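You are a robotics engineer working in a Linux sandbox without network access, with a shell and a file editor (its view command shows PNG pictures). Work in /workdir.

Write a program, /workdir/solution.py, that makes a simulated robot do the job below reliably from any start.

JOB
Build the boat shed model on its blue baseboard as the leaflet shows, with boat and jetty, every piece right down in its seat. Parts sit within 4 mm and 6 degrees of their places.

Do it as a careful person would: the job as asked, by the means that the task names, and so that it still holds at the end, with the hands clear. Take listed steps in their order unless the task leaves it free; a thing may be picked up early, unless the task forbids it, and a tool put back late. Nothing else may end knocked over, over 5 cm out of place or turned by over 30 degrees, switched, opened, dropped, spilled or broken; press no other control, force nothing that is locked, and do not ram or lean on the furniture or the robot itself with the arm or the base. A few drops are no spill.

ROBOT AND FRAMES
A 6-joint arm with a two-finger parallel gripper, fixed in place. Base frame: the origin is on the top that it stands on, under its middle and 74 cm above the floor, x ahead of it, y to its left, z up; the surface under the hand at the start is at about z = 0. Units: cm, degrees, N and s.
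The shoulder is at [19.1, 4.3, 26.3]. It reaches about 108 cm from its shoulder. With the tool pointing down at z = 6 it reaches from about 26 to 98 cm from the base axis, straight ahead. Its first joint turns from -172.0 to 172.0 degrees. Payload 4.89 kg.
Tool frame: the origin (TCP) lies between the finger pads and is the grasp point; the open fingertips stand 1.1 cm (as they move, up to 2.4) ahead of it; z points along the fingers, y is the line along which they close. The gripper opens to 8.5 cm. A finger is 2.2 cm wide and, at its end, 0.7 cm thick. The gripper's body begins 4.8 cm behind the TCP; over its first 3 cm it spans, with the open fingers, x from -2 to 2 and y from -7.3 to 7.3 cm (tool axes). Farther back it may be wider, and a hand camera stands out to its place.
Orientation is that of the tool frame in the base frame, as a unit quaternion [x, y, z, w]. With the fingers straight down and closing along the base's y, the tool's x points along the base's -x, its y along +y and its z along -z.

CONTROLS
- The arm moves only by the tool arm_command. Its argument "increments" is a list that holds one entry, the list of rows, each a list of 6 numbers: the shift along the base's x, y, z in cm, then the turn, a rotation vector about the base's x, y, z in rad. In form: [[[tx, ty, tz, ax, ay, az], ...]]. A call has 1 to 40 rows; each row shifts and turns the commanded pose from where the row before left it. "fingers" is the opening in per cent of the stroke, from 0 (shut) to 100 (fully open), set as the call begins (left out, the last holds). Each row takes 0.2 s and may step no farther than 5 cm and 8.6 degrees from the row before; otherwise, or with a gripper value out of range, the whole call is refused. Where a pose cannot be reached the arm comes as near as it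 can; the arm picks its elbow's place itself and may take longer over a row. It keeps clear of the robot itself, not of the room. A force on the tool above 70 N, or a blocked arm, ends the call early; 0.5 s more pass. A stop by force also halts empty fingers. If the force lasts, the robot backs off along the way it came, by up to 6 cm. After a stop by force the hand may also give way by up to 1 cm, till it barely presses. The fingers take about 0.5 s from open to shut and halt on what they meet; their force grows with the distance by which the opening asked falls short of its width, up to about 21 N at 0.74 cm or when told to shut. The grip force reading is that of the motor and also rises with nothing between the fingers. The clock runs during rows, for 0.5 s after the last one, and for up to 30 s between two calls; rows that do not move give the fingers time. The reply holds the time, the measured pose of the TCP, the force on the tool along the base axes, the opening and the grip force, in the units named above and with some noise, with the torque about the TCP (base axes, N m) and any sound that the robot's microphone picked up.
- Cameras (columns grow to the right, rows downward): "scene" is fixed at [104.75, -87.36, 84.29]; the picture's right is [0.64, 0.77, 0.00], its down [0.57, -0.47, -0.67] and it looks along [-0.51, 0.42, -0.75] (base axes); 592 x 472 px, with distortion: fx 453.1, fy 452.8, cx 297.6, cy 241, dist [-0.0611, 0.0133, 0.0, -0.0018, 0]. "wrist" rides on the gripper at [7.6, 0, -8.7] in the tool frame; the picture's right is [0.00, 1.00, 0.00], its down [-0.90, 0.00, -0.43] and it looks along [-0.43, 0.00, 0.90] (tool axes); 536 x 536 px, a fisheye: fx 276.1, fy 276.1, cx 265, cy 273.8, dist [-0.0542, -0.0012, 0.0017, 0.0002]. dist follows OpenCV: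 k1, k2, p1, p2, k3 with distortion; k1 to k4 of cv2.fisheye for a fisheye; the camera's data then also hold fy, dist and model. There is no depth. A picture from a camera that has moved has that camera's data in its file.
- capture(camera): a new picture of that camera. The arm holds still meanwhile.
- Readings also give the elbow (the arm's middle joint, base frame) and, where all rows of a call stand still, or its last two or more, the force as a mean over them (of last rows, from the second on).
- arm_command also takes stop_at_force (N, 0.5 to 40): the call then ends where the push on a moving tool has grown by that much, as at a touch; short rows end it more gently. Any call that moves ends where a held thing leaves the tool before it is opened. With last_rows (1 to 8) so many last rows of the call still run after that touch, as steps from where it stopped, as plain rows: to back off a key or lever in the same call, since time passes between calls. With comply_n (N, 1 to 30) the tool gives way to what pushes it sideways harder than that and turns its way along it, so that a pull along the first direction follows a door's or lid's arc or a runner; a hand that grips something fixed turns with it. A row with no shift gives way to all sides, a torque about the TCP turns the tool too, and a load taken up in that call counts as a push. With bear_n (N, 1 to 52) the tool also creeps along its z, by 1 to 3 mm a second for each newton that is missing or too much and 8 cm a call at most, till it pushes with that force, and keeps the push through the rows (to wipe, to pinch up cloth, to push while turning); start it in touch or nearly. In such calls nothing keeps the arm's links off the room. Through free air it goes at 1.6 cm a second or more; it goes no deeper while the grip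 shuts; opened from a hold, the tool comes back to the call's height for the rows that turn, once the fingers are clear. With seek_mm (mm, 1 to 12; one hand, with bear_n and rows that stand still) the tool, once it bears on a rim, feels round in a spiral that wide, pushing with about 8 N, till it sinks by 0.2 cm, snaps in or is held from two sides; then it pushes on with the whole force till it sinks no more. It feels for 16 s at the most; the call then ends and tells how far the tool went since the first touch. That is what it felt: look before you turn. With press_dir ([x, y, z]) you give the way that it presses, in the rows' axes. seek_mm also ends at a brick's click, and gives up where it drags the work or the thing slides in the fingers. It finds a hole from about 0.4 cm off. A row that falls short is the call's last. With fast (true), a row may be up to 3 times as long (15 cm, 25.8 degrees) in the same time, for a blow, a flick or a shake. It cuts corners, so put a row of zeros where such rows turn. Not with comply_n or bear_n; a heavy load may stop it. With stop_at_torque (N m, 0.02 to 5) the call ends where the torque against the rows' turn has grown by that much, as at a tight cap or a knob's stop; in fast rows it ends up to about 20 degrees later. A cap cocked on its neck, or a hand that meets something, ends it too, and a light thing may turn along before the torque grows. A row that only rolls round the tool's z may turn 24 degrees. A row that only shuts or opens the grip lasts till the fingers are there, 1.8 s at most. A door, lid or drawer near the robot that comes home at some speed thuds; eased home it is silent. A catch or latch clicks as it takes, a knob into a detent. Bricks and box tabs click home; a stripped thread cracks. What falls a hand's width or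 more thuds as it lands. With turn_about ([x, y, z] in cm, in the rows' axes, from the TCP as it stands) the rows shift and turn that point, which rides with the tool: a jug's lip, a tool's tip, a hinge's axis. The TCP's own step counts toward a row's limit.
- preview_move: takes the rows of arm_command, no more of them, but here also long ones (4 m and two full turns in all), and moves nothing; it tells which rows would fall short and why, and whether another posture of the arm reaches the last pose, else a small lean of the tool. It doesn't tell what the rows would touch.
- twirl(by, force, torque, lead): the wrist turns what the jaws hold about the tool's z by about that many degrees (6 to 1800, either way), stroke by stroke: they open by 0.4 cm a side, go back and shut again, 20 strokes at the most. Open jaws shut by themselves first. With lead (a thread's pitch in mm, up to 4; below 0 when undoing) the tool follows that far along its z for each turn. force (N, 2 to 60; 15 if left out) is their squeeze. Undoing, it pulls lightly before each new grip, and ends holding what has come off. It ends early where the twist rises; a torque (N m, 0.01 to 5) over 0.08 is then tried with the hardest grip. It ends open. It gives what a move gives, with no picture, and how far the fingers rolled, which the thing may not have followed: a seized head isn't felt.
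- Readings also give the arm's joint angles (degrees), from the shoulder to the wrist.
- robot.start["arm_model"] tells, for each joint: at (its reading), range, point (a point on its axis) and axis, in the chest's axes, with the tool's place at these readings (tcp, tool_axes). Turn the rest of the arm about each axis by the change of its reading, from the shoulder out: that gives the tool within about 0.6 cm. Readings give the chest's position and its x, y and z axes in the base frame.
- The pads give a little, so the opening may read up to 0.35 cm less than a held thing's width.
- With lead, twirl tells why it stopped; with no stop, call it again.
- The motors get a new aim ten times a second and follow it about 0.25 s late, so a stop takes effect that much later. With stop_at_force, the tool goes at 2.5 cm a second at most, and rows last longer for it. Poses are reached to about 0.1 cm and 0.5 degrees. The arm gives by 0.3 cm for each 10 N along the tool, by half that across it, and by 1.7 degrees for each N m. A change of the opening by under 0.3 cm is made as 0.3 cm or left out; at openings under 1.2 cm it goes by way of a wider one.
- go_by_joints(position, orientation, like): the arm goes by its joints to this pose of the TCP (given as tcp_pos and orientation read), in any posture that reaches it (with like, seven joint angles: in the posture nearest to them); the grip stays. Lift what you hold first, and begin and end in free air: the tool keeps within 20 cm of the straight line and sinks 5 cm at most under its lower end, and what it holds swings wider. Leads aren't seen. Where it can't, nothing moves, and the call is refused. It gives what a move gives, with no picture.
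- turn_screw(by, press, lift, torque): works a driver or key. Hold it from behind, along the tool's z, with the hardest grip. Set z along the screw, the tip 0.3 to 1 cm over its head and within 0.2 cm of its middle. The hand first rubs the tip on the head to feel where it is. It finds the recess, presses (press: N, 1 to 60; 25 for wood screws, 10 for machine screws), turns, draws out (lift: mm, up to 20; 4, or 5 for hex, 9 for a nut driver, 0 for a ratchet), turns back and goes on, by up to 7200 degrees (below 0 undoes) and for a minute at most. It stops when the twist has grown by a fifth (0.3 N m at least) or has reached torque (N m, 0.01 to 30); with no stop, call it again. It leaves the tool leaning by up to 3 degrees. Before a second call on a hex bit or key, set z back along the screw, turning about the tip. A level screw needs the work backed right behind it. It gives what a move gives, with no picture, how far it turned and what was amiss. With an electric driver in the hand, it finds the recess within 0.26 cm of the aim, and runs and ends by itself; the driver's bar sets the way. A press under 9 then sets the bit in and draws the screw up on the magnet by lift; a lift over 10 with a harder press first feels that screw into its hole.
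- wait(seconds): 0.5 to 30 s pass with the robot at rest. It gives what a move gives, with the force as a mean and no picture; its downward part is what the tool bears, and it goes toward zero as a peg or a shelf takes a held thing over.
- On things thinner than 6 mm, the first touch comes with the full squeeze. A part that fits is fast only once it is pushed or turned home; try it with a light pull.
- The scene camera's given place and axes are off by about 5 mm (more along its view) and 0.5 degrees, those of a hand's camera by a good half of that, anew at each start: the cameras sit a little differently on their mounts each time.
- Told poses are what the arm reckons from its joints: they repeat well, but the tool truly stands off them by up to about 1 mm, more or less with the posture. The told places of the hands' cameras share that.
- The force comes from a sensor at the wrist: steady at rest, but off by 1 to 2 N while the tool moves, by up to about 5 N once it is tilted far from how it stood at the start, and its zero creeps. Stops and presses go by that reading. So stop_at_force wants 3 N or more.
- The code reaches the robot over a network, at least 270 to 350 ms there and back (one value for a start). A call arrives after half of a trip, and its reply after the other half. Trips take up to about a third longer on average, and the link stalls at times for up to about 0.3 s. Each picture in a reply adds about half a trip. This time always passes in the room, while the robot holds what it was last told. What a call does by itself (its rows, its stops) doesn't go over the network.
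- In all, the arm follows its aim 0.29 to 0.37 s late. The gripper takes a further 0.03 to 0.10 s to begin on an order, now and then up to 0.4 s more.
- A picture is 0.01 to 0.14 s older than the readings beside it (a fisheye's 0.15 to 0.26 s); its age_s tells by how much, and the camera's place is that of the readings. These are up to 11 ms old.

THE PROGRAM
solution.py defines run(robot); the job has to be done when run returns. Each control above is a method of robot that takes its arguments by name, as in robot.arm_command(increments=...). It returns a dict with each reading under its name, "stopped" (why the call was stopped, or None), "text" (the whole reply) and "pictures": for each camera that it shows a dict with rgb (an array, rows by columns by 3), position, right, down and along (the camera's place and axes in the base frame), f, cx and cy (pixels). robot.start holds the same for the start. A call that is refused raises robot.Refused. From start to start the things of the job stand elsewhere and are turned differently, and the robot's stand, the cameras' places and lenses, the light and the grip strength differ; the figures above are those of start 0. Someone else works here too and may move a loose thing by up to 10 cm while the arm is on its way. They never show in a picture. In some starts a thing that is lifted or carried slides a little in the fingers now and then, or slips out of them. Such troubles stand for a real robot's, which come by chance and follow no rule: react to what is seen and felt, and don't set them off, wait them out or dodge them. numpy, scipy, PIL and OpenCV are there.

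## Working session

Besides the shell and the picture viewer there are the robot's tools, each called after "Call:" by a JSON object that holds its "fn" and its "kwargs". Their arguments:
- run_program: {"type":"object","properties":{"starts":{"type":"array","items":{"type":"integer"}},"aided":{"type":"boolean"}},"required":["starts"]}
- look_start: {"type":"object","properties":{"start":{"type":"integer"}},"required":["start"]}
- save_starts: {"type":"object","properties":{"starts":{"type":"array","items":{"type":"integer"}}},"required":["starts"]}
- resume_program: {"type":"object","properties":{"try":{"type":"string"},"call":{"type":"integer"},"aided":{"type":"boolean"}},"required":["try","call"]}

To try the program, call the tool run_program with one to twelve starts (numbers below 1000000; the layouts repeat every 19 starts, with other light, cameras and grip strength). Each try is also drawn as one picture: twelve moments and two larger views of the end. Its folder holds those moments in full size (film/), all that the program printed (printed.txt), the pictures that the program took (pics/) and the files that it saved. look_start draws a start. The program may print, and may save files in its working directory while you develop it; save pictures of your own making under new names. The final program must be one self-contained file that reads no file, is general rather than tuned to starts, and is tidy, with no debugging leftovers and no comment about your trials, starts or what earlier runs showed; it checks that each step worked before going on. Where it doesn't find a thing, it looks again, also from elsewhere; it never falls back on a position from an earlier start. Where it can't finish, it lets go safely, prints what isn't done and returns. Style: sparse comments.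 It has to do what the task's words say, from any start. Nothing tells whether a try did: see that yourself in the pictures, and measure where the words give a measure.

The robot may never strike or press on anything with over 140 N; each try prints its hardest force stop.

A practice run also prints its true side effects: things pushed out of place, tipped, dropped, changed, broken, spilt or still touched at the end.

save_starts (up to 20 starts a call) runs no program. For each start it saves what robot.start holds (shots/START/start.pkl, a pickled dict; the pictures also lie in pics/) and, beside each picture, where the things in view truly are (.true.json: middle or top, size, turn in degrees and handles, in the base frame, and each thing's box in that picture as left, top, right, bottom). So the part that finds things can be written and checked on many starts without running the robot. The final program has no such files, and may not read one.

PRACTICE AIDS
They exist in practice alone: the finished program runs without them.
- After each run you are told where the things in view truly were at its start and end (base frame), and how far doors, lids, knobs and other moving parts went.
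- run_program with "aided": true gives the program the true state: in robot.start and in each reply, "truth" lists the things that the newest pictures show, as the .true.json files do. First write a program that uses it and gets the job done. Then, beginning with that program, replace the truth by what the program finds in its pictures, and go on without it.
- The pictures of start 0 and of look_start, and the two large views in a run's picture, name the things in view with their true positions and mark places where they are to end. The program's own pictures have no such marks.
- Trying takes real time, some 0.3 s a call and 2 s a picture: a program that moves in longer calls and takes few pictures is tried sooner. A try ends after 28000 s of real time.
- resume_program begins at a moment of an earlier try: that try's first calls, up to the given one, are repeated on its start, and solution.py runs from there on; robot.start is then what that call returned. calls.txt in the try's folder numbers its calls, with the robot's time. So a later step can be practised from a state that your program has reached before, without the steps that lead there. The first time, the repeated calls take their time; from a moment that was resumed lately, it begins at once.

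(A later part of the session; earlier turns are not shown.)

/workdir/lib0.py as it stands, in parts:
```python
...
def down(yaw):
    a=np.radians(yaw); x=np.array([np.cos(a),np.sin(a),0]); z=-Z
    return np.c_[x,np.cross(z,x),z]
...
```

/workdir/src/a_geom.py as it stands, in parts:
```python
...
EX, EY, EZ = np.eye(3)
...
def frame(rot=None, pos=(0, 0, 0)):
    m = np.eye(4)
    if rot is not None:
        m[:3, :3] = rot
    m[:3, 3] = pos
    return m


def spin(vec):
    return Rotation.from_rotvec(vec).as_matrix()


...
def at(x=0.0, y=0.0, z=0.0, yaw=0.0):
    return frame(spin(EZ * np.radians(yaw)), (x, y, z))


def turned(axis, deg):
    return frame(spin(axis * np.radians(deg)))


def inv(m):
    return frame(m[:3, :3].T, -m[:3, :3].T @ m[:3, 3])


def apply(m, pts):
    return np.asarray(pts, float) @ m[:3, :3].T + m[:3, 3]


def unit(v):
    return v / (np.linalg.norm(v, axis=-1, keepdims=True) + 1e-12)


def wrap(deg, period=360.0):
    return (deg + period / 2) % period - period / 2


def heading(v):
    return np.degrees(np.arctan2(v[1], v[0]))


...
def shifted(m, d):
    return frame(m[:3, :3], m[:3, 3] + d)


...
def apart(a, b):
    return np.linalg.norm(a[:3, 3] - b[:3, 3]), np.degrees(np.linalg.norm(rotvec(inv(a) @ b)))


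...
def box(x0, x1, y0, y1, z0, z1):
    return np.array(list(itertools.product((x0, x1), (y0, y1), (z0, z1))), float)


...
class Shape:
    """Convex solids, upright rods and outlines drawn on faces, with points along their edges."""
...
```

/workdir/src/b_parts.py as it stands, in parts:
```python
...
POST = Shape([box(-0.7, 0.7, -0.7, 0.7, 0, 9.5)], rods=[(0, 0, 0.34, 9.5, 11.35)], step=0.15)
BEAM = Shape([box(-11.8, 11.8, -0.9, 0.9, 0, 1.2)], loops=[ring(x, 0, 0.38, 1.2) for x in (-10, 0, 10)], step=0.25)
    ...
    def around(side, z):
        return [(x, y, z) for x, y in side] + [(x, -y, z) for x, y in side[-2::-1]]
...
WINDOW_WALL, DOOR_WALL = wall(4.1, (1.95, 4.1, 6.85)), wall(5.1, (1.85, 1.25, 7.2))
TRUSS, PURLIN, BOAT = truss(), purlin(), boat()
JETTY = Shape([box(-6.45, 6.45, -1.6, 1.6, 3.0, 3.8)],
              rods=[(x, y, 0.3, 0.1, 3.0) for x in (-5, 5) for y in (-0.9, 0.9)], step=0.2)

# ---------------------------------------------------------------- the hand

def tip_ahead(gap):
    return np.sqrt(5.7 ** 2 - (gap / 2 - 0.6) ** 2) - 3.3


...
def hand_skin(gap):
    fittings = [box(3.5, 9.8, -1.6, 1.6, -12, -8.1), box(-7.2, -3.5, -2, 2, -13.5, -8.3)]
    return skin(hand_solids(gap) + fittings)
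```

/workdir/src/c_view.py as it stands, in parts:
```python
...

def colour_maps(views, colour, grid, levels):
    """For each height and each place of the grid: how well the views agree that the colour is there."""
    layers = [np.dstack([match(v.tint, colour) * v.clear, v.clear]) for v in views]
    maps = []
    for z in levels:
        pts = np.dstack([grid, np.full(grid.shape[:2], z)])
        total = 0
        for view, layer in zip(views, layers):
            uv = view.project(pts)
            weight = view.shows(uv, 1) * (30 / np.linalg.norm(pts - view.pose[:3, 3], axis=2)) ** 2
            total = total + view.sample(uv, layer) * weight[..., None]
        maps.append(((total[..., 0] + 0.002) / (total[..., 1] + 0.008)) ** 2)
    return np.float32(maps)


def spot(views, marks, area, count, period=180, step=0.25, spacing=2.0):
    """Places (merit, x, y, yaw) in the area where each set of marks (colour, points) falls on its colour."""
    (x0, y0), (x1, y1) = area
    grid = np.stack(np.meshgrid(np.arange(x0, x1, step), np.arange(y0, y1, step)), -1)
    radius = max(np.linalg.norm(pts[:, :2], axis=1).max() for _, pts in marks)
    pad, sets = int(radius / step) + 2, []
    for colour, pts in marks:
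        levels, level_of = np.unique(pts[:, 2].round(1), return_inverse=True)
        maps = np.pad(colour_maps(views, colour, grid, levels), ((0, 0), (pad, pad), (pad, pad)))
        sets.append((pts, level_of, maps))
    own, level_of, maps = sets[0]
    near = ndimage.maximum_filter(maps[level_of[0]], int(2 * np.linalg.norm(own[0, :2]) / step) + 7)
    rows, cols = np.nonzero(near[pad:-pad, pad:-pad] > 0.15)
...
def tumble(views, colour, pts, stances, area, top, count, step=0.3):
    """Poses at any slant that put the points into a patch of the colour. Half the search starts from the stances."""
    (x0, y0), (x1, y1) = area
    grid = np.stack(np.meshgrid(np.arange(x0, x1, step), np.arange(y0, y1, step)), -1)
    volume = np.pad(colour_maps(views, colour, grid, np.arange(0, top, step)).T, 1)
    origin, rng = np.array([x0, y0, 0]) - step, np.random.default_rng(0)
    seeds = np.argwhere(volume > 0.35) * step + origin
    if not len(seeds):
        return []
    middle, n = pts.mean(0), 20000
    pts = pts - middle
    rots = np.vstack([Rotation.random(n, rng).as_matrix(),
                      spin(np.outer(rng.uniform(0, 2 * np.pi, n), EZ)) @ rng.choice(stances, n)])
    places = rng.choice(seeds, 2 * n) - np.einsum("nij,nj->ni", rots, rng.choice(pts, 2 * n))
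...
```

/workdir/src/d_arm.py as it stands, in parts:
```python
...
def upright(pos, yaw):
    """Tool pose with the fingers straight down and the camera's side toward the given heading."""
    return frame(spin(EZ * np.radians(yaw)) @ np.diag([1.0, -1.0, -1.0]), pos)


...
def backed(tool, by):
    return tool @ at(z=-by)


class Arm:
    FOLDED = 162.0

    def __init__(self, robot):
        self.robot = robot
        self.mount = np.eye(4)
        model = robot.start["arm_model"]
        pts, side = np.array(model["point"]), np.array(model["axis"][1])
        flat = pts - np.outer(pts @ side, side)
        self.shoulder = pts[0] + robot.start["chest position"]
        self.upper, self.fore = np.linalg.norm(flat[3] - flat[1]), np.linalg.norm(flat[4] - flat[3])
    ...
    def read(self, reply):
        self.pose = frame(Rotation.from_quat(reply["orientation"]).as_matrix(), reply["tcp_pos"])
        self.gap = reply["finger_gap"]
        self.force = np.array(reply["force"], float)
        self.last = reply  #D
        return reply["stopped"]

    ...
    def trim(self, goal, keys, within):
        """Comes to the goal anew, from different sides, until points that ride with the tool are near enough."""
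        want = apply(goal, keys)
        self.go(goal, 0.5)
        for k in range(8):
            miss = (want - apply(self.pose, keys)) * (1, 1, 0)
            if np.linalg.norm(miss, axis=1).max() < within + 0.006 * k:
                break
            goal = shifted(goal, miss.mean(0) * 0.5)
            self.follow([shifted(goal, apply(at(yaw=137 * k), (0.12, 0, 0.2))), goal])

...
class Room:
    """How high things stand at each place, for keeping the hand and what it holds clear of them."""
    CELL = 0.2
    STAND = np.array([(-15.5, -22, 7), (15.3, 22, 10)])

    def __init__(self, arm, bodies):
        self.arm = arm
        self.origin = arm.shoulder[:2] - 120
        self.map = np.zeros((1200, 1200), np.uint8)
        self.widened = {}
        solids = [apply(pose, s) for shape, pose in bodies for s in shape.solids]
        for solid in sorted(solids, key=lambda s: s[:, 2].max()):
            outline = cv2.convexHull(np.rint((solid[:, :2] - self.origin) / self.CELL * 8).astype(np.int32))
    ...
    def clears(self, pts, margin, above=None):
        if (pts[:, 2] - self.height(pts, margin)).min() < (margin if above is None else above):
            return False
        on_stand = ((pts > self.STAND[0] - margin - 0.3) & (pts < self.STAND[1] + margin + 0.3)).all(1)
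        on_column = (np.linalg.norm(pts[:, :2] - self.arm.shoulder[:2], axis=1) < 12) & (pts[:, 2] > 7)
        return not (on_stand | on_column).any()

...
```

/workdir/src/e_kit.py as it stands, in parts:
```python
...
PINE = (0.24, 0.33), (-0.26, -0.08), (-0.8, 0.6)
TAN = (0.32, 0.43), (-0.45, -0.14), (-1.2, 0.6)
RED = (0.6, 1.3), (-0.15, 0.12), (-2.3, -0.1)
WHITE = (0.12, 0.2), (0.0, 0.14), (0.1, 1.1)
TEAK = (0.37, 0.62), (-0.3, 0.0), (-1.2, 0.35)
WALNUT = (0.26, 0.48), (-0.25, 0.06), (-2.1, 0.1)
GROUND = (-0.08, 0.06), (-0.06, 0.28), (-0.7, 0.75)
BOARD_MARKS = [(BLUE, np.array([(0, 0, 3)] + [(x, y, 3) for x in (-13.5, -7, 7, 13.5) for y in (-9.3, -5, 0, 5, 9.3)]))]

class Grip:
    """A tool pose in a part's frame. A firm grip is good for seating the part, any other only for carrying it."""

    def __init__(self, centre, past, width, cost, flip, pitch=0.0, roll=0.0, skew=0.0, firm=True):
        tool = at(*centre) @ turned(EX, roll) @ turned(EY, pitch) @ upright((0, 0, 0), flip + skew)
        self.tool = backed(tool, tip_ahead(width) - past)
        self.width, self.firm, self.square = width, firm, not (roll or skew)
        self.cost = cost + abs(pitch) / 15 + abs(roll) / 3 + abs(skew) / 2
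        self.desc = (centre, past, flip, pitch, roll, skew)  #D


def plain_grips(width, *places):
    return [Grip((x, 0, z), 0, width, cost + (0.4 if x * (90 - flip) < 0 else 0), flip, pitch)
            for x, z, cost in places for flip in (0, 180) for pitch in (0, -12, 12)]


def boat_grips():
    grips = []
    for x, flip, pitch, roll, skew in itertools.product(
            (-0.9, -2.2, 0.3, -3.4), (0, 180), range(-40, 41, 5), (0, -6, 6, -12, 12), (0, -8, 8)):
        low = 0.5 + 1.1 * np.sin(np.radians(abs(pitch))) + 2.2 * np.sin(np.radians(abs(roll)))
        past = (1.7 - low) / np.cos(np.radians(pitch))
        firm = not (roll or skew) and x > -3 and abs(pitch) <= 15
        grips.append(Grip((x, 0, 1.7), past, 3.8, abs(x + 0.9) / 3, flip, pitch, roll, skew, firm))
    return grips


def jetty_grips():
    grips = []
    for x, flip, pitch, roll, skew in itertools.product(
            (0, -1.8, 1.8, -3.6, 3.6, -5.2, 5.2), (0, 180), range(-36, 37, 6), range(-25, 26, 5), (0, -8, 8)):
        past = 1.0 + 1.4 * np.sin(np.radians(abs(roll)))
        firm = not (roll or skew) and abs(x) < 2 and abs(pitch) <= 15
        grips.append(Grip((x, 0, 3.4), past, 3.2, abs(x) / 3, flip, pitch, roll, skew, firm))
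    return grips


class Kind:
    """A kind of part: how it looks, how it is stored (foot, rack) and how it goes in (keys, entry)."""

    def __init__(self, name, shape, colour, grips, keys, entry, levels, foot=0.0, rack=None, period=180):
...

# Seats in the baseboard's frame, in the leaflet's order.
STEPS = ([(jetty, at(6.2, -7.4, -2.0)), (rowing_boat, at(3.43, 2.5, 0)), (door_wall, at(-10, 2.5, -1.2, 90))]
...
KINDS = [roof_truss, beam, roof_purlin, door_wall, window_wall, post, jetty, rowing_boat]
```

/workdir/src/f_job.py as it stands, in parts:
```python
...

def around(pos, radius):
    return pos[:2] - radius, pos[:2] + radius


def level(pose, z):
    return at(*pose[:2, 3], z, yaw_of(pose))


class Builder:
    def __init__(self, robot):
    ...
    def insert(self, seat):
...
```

```bash
cd /workdir && python3 - <<'E'
p='src/a_geom.py'; s=open(p).read()
s=s.replace('''def inv(m):''','''def swing(a, b):
    """The shortest turn from one direction to another."""
    axis = np.cross(a, b)
    return frame(spin(unit(axis + 1e-9 * EX) * np.arctan2(np.linalg.norm(axis), a @ b)))


def about(point, turn):
    return at(*point) @ turn @ inv(at(*point))


def inv(m):''')
open(p,'w').write(s)

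p='src/d_arm.py'; s=open(p).read()
s=s.replace('''            miss = (want - apply(self.pose, keys)) * (1, 1, 0)
            if np.linalg.norm(miss, axis=1).max() < within + 0.006 * k:
                break
            goal = shifted(goal, miss.mean(0) * 0.5)
''','''            have = apply(self.pose, keys)
            miss = (want - have) * (1, 1, 0)
            if np.linalg.norm(miss, axis=1).max() < within + 0.006 * k:
                break
            turn = wrap(heading(want[1] - want[0]) - heading(have[1] - have[0]))
            goal = shifted(about(want.mean(0), at(yaw=turn / 2)) @ goal, miss.mean(0) / 2)
''')
s=s.replace('''class Arm:
    FOLDED = 162.0
''','''def too_flat(tool):
    return tool[2, 2] > -0.52


class Arm:
    FOLDED = 162.0
''')
s=s.replace('''    STAND = np.array([(-15.5, -22, 7), (15.3, 22, 10)])
''','')
s=s.replace("on_stand = ((pts > self.STAND[0] - margin - 0.3) & (pts < self.STAND[1] + margin + 0.3)).all(1)","on_stand = STAND.depth(pts) > -margin - 0.3")
s+='''

class Table:
    """The bare stretches of the table top, and some spots there for setting a part down."""
    CELL = 0.5

    def __init__(self, views, area, hub):
        grid = grid_over(area, self.CELL)
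        self.origin = area[0]
        self.space = ndimage.distance_transform_edt(colour_maps(views, GREEN, grid, [0])[0] > 0.25) * self.CELL
        merit = np.minimum(self.space, 9) - 0.2 * np.abs(np.linalg.norm(grid - hub[:2], axis=2) - 65)
        self.spots = []
        for _ in range(10):
            self.spots.append(grid.reshape(-1, 2)[merit.argmax()])
            merit[np.linalg.norm(grid - self.spots[-1], axis=2) < 6] = -np.inf

    def bare(self, pts):
        cells = (pts[:, 1::-1] - self.origin[::-1]) / self.CELL
        return ndimage.map_coordinates(self.space, cells.T, order=0).min() > 1.5
'''
open(p,'w').write(s)

p='src/b_parts.py'; s=open(p).read()
s=s.replace('''# ---------------------------------------------------------------- the hand

''','''# ---------------------------------------------------------------- the robot's stand and hand

STAND = Shape([box(-15.5, 15.3, -22, 22, 7, 10)], creases=False)


''')
open(p,'w').write(s)

p='src/c_view.py'; s=open(p).read()
s=s.replace('''    (x0, y0), (x1, y1) = area
    grid = np.stack(np.meshgrid(np.arange(x0, x1, step), np.arange(y0, y1, step)), -1)
''','''    grid = grid_over(area, step)
''')
s=s.replace("np.array([x0, y0, 0]) - step","np.r_[area[0], 0] - step")
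s=s.replace('''def colour_maps(''','''def around(pos, radius):
    return pos[:2] - radius, pos[:2] + radius


def grid_over(area, step):
    return np.stack(np.meshgrid(*(np.arange(lo, hi, step) for lo, hi in zip(*area))), -1)


def colour_maps(''')
open(p,'w').write(s)

p='src/e_kit.py'; s=open(p).read()
head=s[:s.index('class Grip:')]
head=head.replace("GROUND =","GREEN = (-0.04, 0.04), (-0.05, 0.06), (-0.6, 0.4)\nGROUND =")
tail=s[s.index("# Seats in the baseboard's frame"):]
mid='''class Grip:
    """A tool pose in a part's frame. A firm grip is good for seating the part, any other only for carrying it."""

    def __init__(self, tool, span, cost, firm=False):
        self.tool, self.cost, self.firm = tool, cost, firm
        self.axis, self.centre, self.width = span


def top_grip(centre, past, width, cost, flip, pitch=0.0, roll=0.0, skew=0.0, firm=True):
    tool = at(*centre) @ turned(EX, roll) @ turned(EY, pitch) @ upright((0, 0, 0), flip + skew)
    cost += abs(pitch) / 15 + abs(roll) / 3 + abs(skew) / 2
    grip = Grip(backed(tool, tip_ahead(width) - past), (EY, centre, width), cost, firm and not (roll or skew))
    grip.desc = (centre, flip, pitch, roll, skew)  #D
    return grip


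def plain_grips(width, *places):
    return [top_grip((x, 0, z), 0, width, cost + (0.4 if x * (90 - flip) < 0 else 0), flip, pitch)
            for x, z, cost in places for flip in (0, 180) for pitch in (0, -12, 12)]


def boat_grips():
    for x, flip, pitch, roll, skew in itertools.product(
            (-0.9, -2.2, 0.3, -3.4), (0, 180), range(-40, 41, 5), (0, -6, 6, -12, 12), (0, -8, 8)):
        low = 0.5 + 1.1 * np.sin(np.radians(abs(pitch))) + 2.2 * np.sin(np.radians(abs(roll)))
        past = (1.7 - low) / np.cos(np.radians(pitch))
        yield top_grip((x, 0, 1.7), past, 3.8, abs(x + 0.9) / 3, flip, pitch, roll, skew, x > -3 and abs(pitch) <= 15)


def jetty_grips():
    for x, flip, pitch, roll, skew in itertools.product(
            (0, -1.8, 1.8, -3.6, 3.6, -5.2, 5.2), (0, 180), range(-36, 37, 6), range(-25, 26, 5), (0, -8, 8)):
        past = 1.0 + 1.4 * np.sin(np.radians(abs(roll)))
        yield top_grip((x, 0, 3.4), past, 3.2, abs(x) / 3, flip, pitch, roll, skew, abs(x) < 2 and abs(pitch) <= 15)


def spread_out(pts, most):
    chosen = [pts[np.linalg.norm(pts[:, :2], axis=1).argmin()]]
    away = np.linalg.norm(pts - chosen[0], axis=1)
    while len(chosen) < most and away.max() > 0.8:
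        chosen.append(pts[away.argmax()])
        away = np.minimum(away, np.linalg.norm(pts - chosen[-1], axis=1))
    return np.array(chosen)


class Kind:
    """A kind of part.

    levels: heights at which it is sought by colour; foot, rack: how it is stored.
    grips: ways to take it upright; spans: (axis, centre, width) of faces to take it by in any stance.
    ups: its axes that point upward in a stance, grouped by how many new grips it takes to right it from there.
    keys: points that guide it into its seat; entry: how deep it goes in.
    """

    def __init__(self, name, shape, colour, levels, grips, spans, ups, keys, entry, foot=0.0, rack=None, period=180):
        self.name, self.shape, self.colour = name, shape, colour
        shape.colour = None if shape is BOAT else colour
        self.grips, self.spans = sorted(grips, key=lambda g: g.cost), spans
        self.keys, self.entry = np.array([(-keys, 0, 0), (keys, 0, 0)], float), entry
        self.foot, self.period = foot, period
        self.turns = [at(yaw=yaw) for yaw in range(0, 360, period)]
        self.rack = rack and Shape([box(-rack[0], rack[0], -rack[1], rack[1], -foot, rack[2] - foot)], creases=False)
        self.inside, self.core = self._filled(levels, 24), self._filled(np.arange(0.25, shape.hi[2], 0.25), 60)
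        self.stances = [(rank, self._standing(up)) for rank, group in enumerate([[EZ]] + ups) for up in group]

    def _filled(self, levels, most):
        xy = grid_over((np.floor(self.shape.lo[:2]), self.shape.hi[:2]), 0.25).reshape(-1, 2)
        pts = np.c_[np.tile(xy, (len(levels), 1)), np.repeat(levels, len(xy))]
        return spread_out(pts[self.shape.depth(pts) > 0.19], most)

    def _standing(self, up):
        turn = swing(up, EZ)
        return shifted(turn, -np.r_[apply(turn, self.shape.middle)[:2], apply(turn, self.shape.corners)[:, 2].min()])

    def rank(self, up):
        return max(self.stances, key=lambda stance: stance[1][2, :3] @ up)[0]

    @functools.cached_property
    def lookalikes(self):
        """Turns that leave the rough outline much as it is, without those that leave the part just as it is."""
        length, found = np.eye(3)[self.shape.size.argmax()], []
        for rot, roll in itertools.product(Rotation.create_group("O").as_matrix(), (0, 30, 60)):
            turn = about(self.core.mean(0), turned(length, roll) @ frame(rot))
            if ((self.shape.depth(apply(turn, self.core)) > -0.45).mean() > 0.75
                    and all(apart(turn @ same, other)[1] > 5 for same in self.turns for other in found)):
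                found.append(turn)
        return found

    @functools.lru_cache(maxsize=8)
    def odd_grips(self, up):
        """Grips for the part with this direction upward; the cheapest let the hand set it down nearest to upright."""
        up, grips = unit(np.array(up)), []
        for span, pitch, flip in itertools.product(self.spans, (0, -15, 15, -30, 30, -45, 45), (0, 180)):
            axis, centre, width = span
            if abs(axis @ up) > 0.8:
                continue
            top = unit(up - axis * (axis @ up))
            aim = frame(np.c_[np.cross(axis, top), axis, top]) @ turned(EY, pitch) @ upright((0, 0, 0), flip)
            corner = -1.1 * np.clip(3 * top @ aim[:3, 0], -1, 1)
            hand, tip = hand_skin(min(8.5, width + 0.7)), tip_ahead(width)
            pad = grid_over(((-1.05, tip - 3.5), (1.1, tip)), 0.1).reshape(-1, 2)
            for depth in (1.2, 0.9, 0.65, 0.45, 0.3, 0.15, 0.05):
                tool = at(*(centre - top * depth)) @ aim @ at(-corner, 0, -tip)
                area = 0.01 * min((self.shape.depth(apply(tool, np.insert(pad, 1, y, 1))) > 0).sum()
                                  for y in (0.1 - width / 2, width / 2 - 0.1))
                ranks = [rank for rank, stance in self.stances if not too_flat(stance @ tool)
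                         and min(apply(stance @ tool, pts)[:, 2].min() for pts in (hand, hand_skin(width))) > 0.1]
                if (area > 0.1 and ranks and ranks[0] <= self.rank(up)
                        and all(self.shape.depth(apply(backed(tool, d), hand)).max() < -0.1 for d in (0, 1, 2.5))):
                    lever = np.linalg.norm(centre - self.core.mean(0))
                    grips.append(Grip(tool, span, 20 + 8 * ranks[0] + 0.6 / area + lever / 8))
                    grips[-1].desc = (axis, centre, pitch, flip, depth, round(area, 2), ranks[0])  #D
        return sorted(grips, key=lambda g: g.cost)


def spans(axis, width, xs, zs):
    return [(axis, np.array([x, 0, z]), width) for x in xs for z in zs]


def wall_kind(name, shape):
    corners = np.array([-1, 1]) * (shape.hi[0] - 0.45)
    return Kind(name, shape, RED, (2.6, 8.0), plain_grips(0.6, (0, 6.0, 0), (-1.5, 6.0, 1), (1.5, 6.0, 1)),
                spans(EY, 0.6, (-2.8, 0, 2.8), (7.4,)) + spans(EZ, 7.2, corners, (4.8,)), [[EX, -EX], [EY, -EY]],
                3, 1.2, 0.5, (6.5, 2.8, 1.5))


SOCKET_DEPTH = 2.0
BEAM_LEVEL = 9.5 - SOCKET_DEPTH
TRUSS_LEVEL = BEAM_LEVEL + 1.2
BAR_UPS = [[EX, -EX], [EY, -EY, -EZ]]
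BAR_PLACES = (-7.5, -5, -2.5, 2.5, 5, 7.5)

jetty = Kind("jetty", JETTY, TEAK, (3.5,), jetty_grips(),
             spans(EY, 3.2, (-3, 0, 3), (3.4,)) + spans(EZ, 0.8, (-2, 0, 2), (3.4,)), BAR_UPS, 5, 2.0)
rowing_boat = Kind("boat", BOAT, WHITE, (2.0,), boat_grips(),
                   spans(EY, 3.7, (-2.2, -1, 0), (1.2,)) + spans(EZ, 2.3, (-2.2, 0), (1.15,)),
                   [[EX], [EY, -EY, -EZ]], 2.5, 0.7, period=360)
door_wall, window_wall = wall_kind("door wall", DOOR_WALL), wall_kind("window wall", WINDOW_WALL)
post = Kind("post", POST, PINE, (2.6, 4.6, 6.6, 9.1), plain_grips(1.4, (0, 7.2, 0), (0, 8.5, 1)),
            [span for axis in (EX, EY) for span in spans(axis, 1.4, (0,), (1.5, 3.2, 4.9, 6.6, 8.3))],
            [[EX, -EX, EY, -EY]], 0.7, SOCKET_DEPTH, 0.4, (2.8, 2.8, 1.8), period=90)
beam = Kind("beam", BEAM, TAN, (0.9,), plain_grips(1.8, *[(x, 0.25, abs(x) / 3) for x in (0, -2, 2, -4, 4)]),
            spans(EY, 1.8, BAR_PLACES, (0.6,)) + spans(EZ, 1.2, BAR_PLACES, (0.6,)), BAR_UPS, 10, 2.1)
roof_truss = Kind("truss", TRUSS, PINE, (0.9, 2.4, 3.9, 5.4),
                  plain_grips(1.4, (0, 3.4, 0), (0, 4.2, 0.3), (0, 4.9, 1.2), (-2.3, 3.6, 1.5), (2.3, 3.6, 1.5)),
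                  spans(EY, 1.4, (-5.5, 0, 5.5), (0.9, 2.2)) + spans(EX, 7.9, (0,), (4.05, 4.2, 4.35)), [[EY, -EY]],
                  6, 0.9, 0.4, (9.8, 3.0, 0.8))
roof_purlin = Kind("purlin", PURLIN, WALNUT, (1.5,),
                   plain_grips(1.2, *[(x, 0.35, abs(x) / 3) for x in (-2.6, 2.6, -4, 4, -5.5, 5.5, -7, 7)]),
                   spans(EY, 1.2, BAR_PLACES, (0.95,)) + spans(EZ, 1.9, BAR_PLACES, (0.95,)), BAR_UPS, 10, 1.8)
BOAT_MARKS = [(TAN, np.array([(x, y, 1.9) for x in (-3.4, 0.5) for y in (-0.8, 0, 0.8)])),
              (GROUND, np.array([(x, y, 0) for x in (-5, 0, 5) for y in (-4.5, 4.5)]))]

'''
open(p,'w').write(head+mid+tail)
E
cat > t31.py <<'E'
from dev import *
import time
for k in KINDS:
    print(k.name,len(k.inside),len(k.core),len(k.lookalikes))
    for rank,st in k.stances[1:]:
        if st[2,:3].sum()<0 and st[2,2]>-.5: continue
        t=time.time(); g=k.odd_grips(tuple(st[2,:3].round(2)))
        print('   up',st[2,:3].round(),rank,len(g),'%.1fs'%(time.time()-t),(g[0].desc,round(g[0].cost,1)) if g else None)
E
time python3 t31.py | sed 's/array//g; s/np.float64//g'
```

```text
truss 24 60 2
   up [0. 1. 0.] 1 122 1.1s ((([1., 0., 0.]), ([0. , 0. , 4.2]), 45, 0, 0.9, (1.6), 0), (20.6))
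beam 24 60 12
   up [1. 0. 0.] 1 556 1.0s ((([0., 0., 1.]), ([-2.5,  0. ,  0.6]), -45, 180, 1.2, (4.81), 1), (28.4))
   up [0. 1. 0.] 2 438 0.5s ((([0., 0., 1.]), ([-2.5,  0. ,  0.6]), -45, 0, 1.2, (4.01), 1), (28.4))
   up [ 0.  0. -1.] 2 366 0.5s ((([0., 1., 0.]), ([-2.5,  0. ,  0.6]), -45, 0, 1.2, (2.69), 1), (28.5))
purlin 19 53 12
   up [1. 0. 0.] 1 514 3.4s ((([0., 1., 0.]), ([2.5 , 0.  , 0.95]), -30, 0, 1.2, (5.91), 1), (28.4))
   up [0. 1. 0.] 2 366 1.7s ((([0., 0., 1.]), ([-2.5 ,  0.  ,  0.95]), -45, 0, 1.2, (2.69), 1), (28.5))
   up [ 0.  0. -1.] 2 438 2.0s ((([0., 1., 0.]), ([-2.5 ,  0.  ,  0.95]), 45, 0, 1.2, (4.01), 1), (28.5))
door wall 18 60 4
   up [1. 0. 0.] 1 308 0.8s ((([0., 1., 0.]), ([0. , 0. , 7.4]), -45, 0, 1.2, (5.39), 0), (20.5))
   up [0. 1. 0.] 2 60 0.2s ((([0., 0., 1.]), ([-4.65,  0.  ,  4.8 ]), 45, 0, 1.2, (0.88), 1), (29.3))
window wall 14 52 4
   up [1. 0. 0.] 1 312 0.7s ((([0., 1., 0.]), ([0. , 0. , 7.4]), -45, 0, 1.2, (5.39), 0), (20.5))
   up [0. 1. 0.] 2 36 0.1s ((([0., 0., 1.]), ([-3.65,  0.  ,  4.8 ]), 45, 0, 0.45, (0.48), 1), (29.7))
post 13 34 6
   up [1. 0. 0.] 1 304 0.6s ((([0., 1., 0.]), ([0. , 0. , 4.9]), -45, 0, 1.2, (3.2), 0), (20.2))
   up [0. 1. 0.] 1 304 0.6s ((([1., 0., 0.]), ([0. , 0. , 4.9]), 45, 0, 1.2, (3.2), 0), (20.2))
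jetty 24 40 6
   up [1. 0. 0.] 1 241 1.7s ((([0., 1., 0.]), ([0. , 0. , 3.4]), -45, 0, 1.2, (2.43), 0), (20.3))
   up [0. 1. 0.] 2 294 1.2s ((([0., 0., 1.]), ([0. , 0. , 3.4]), -45, 0, 1.2, (6.17), 1), (28.1))
   up [ 0.  0. -1.] 2 144 0.8s ((([0., 1., 0.]), ([0. , 0. , 3.4]), -45, 0, 1.2, (1.98), 1), (28.3))
boat 24 60 24
   up [1. 0. 0.] 1 378 0.6s ((([0., 1., 0.]), ([-1. ,  0. ,  1.2]), 0, 0, 0.9, (6.27), 1), (28.1))
   up [0. 1. 0.] 2 196 0.2s ((([0., 0., 1.]), ([0.  , 0.  , 1.15]), -45, 0, 1.2, (6.16), 1), (28.2))
   up [ 0.  0. -1.] 2 258 0.3s ((([0., 1., 0.]), ([-1. ,  0. ,  1.2]), -45, 0, 1.2, (4.78), 1), (28.2))
real	0m19.451s
user	0m19.316s
sys	0m0.093s
```

```bash
cd /workdir && python3 - <<'E'
p='src/e_kit.py'; s=open(p).read()
a=s.index("            corner = -1.1 * np.clip"); b=s.index("        return sorted(grips, key=lambda g: g.cost)")
s=s[:a]+'''            rank, stance = next(((r, s) for r, s in self.stances if not too_flat(s @ aim)), (9, None))
            if rank > self.rank(up):
                continue
            corner = -1.1 * np.clip(3 * top @ aim[:3, 0], -1, 1)
            hand, tip = np.vstack([hand_skin(width), hand_skin(min(8.5, width + 0.7))]), tip_ahead(width)
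            pad = grid_over(((-1.05, tip - 3.5), (1.1, tip)), 0.1).reshape(-1, 2)
            for depth in (0.9, 0.65, 0.45, 0.3, 0.15, 0.05):
                tool = at(*(centre - top * depth)) @ aim @ at(-corner, 0, -tip)
                away = unit(stance[2, :3] - axis * (axis @ stance[2, :3]))
                tool = shifted(tool, away * max(0, 0.25 - apply(stance @ tool, hand)[:, 2].min()))
                area = 0.01 * min((self.shape.depth(apply(tool, np.insert(pad, 1, y, 1))) > 0).sum()
                                  for y in (0.1 - width / 2, width / 2 - 0.1))
                if area > 0.1 and all(self.shape.depth(apply(backed(tool, d), hand)).max() < 0 for d in (0, 2)):
                    lever = np.linalg.norm(centre - self.core.mean(0))
                    grips.append(Grip(tool, span, 20 + 8 * rank + 0.6 / area + lever / 8))
                    grips[-1].desc = (axis, centre, pitch, flip, depth, round(area, 2), rank)  #D
'''+s[b:]
open(p,'w').write(s)
E
time python3 t31.py | sed 's/array//g; s/np.float64//g'
```

```text
truss 24 60 2
   up [0. 1. 0.] 1 161 1.9s ((([1., 0., 0.]), ([0. , 0. , 4.2]), 45, 0, 0.65, (1.15), 0), (20.8))
beam 24 60 12
   up [1. 0. 0.] 1 475 1.2s ((([0., 1., 0.]), ([-2.5,  0. ,  0.6]), -45, 0, 0.9, (0.78), 0), (21.1))
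   up [0. 1. 0.] 2 486 0.7s ((([0., 0., 1.]), ([-2.5,  0. ,  0.6]), -45, 0, 0.9, (2.97), 1), (28.5))
   up [ 0.  0. -1.] 2 498 0.7s ((([0., 1., 0.]), ([-2.5,  0. ,  0.6]), -45, 0, 0.9, (2.04), 1), (28.6))
purlin 19 53 12
   up [1. 0. 0.] 1 416 4.4s ((([0., 1., 0.]), ([-2.5 ,  0.  ,  0.95]), -45, 180, 0.9, (2.53), 0), (20.5))
   up [0. 1. 0.] 2 498 2.9s ((([0., 0., 1.]), ([-2.5 ,  0.  ,  0.95]), -45, 0, 0.9, (2.04), 1), (28.6))
   up [ 0.  0. -1.] 2 486 2.7s ((([0., 1., 0.]), ([-2.5 ,  0.  ,  0.95]), -45, 0, 0.9, (3.19), 1), (28.5))
door wall 18 60 4
   up [1. 0. 0.] 1 264 0.9s ((([0., 1., 0.]), ([0. , 0. , 7.4]), -45, 0, 0.9, (5.39), 0), (20.5))
   up [0. 1. 0.] 2 140 0.3s ((([0., 0., 1.]), ([-4.65,  0.  ,  4.8 ]), 45, 0, 0.9, (0.79), 1), (29.3))
window wall 14 52 4
   up [1. 0. 0.] 1 284 0.8s ((([0., 1., 0.]), ([0. , 0. , 7.4]), -45, 0, 0.9, (5.39), 0), (20.5))
   up [0. 1. 0.] 2 84 0.3s ((([0., 0., 1.]), ([-3.65,  0.  ,  4.8 ]), 45, 0, 0.45, (0.48), 1), (29.7))
post 13 34 6
   up [1. 0. 0.] 1 420 1.0s ((([0., 1., 0.]), ([0. , 0. , 4.9]), -45, 0, 0.9, (2.5), 0), (20.3))
   up [0. 1. 0.] 1 420 1.0s ((([1., 0., 0.]), ([0. , 0. , 4.9]), 45, 0, 0.9, (2.5), 0), (20.3))
jetty 24 40 6
   up [1. 0. 0.] 1 180 2.0s ((([0., 1., 0.]), ([0. , 0. , 3.4]), -45, 0, 0.9, (2.43), 0), (20.3))
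   up [0. 1. 0.] 2 252 1.3s ((([0., 0., 1.]), ([0. , 0. , 3.4]), -45, 0, 0.9, (5.17), 1), (28.1))
   up [ 0.  0. -1.] 2 252 1.3s ((([0., 1., 0.]), ([0. , 0. , 3.4]), -45, 0, 0.9, (1.32), 1), (28.5))
boat 24 60 24
   up [1. 0. 0.] 1 120 0.5s ((([0., 0., 1.]), ([0.  , 0.  , 1.15]), 0, 0, 0.45, (7.7), 1), (28.2))
   up [0. 1. 0.] 2 168 0.3s ((([0., 0., 1.]), ([0.  , 0.  , 1.15]), -45, 0, 0.9, (5.38), 1), (28.2))
   up [ 0.  0. -1.] 2 168 0.3s ((([0., 1., 0.]), ([-1. ,  0. ,  1.2]), -45, 0, 0.45, (2.53), 1), (28.3))
real	0m25.635s
user	0m25.399s
sys	0m0.082s
```

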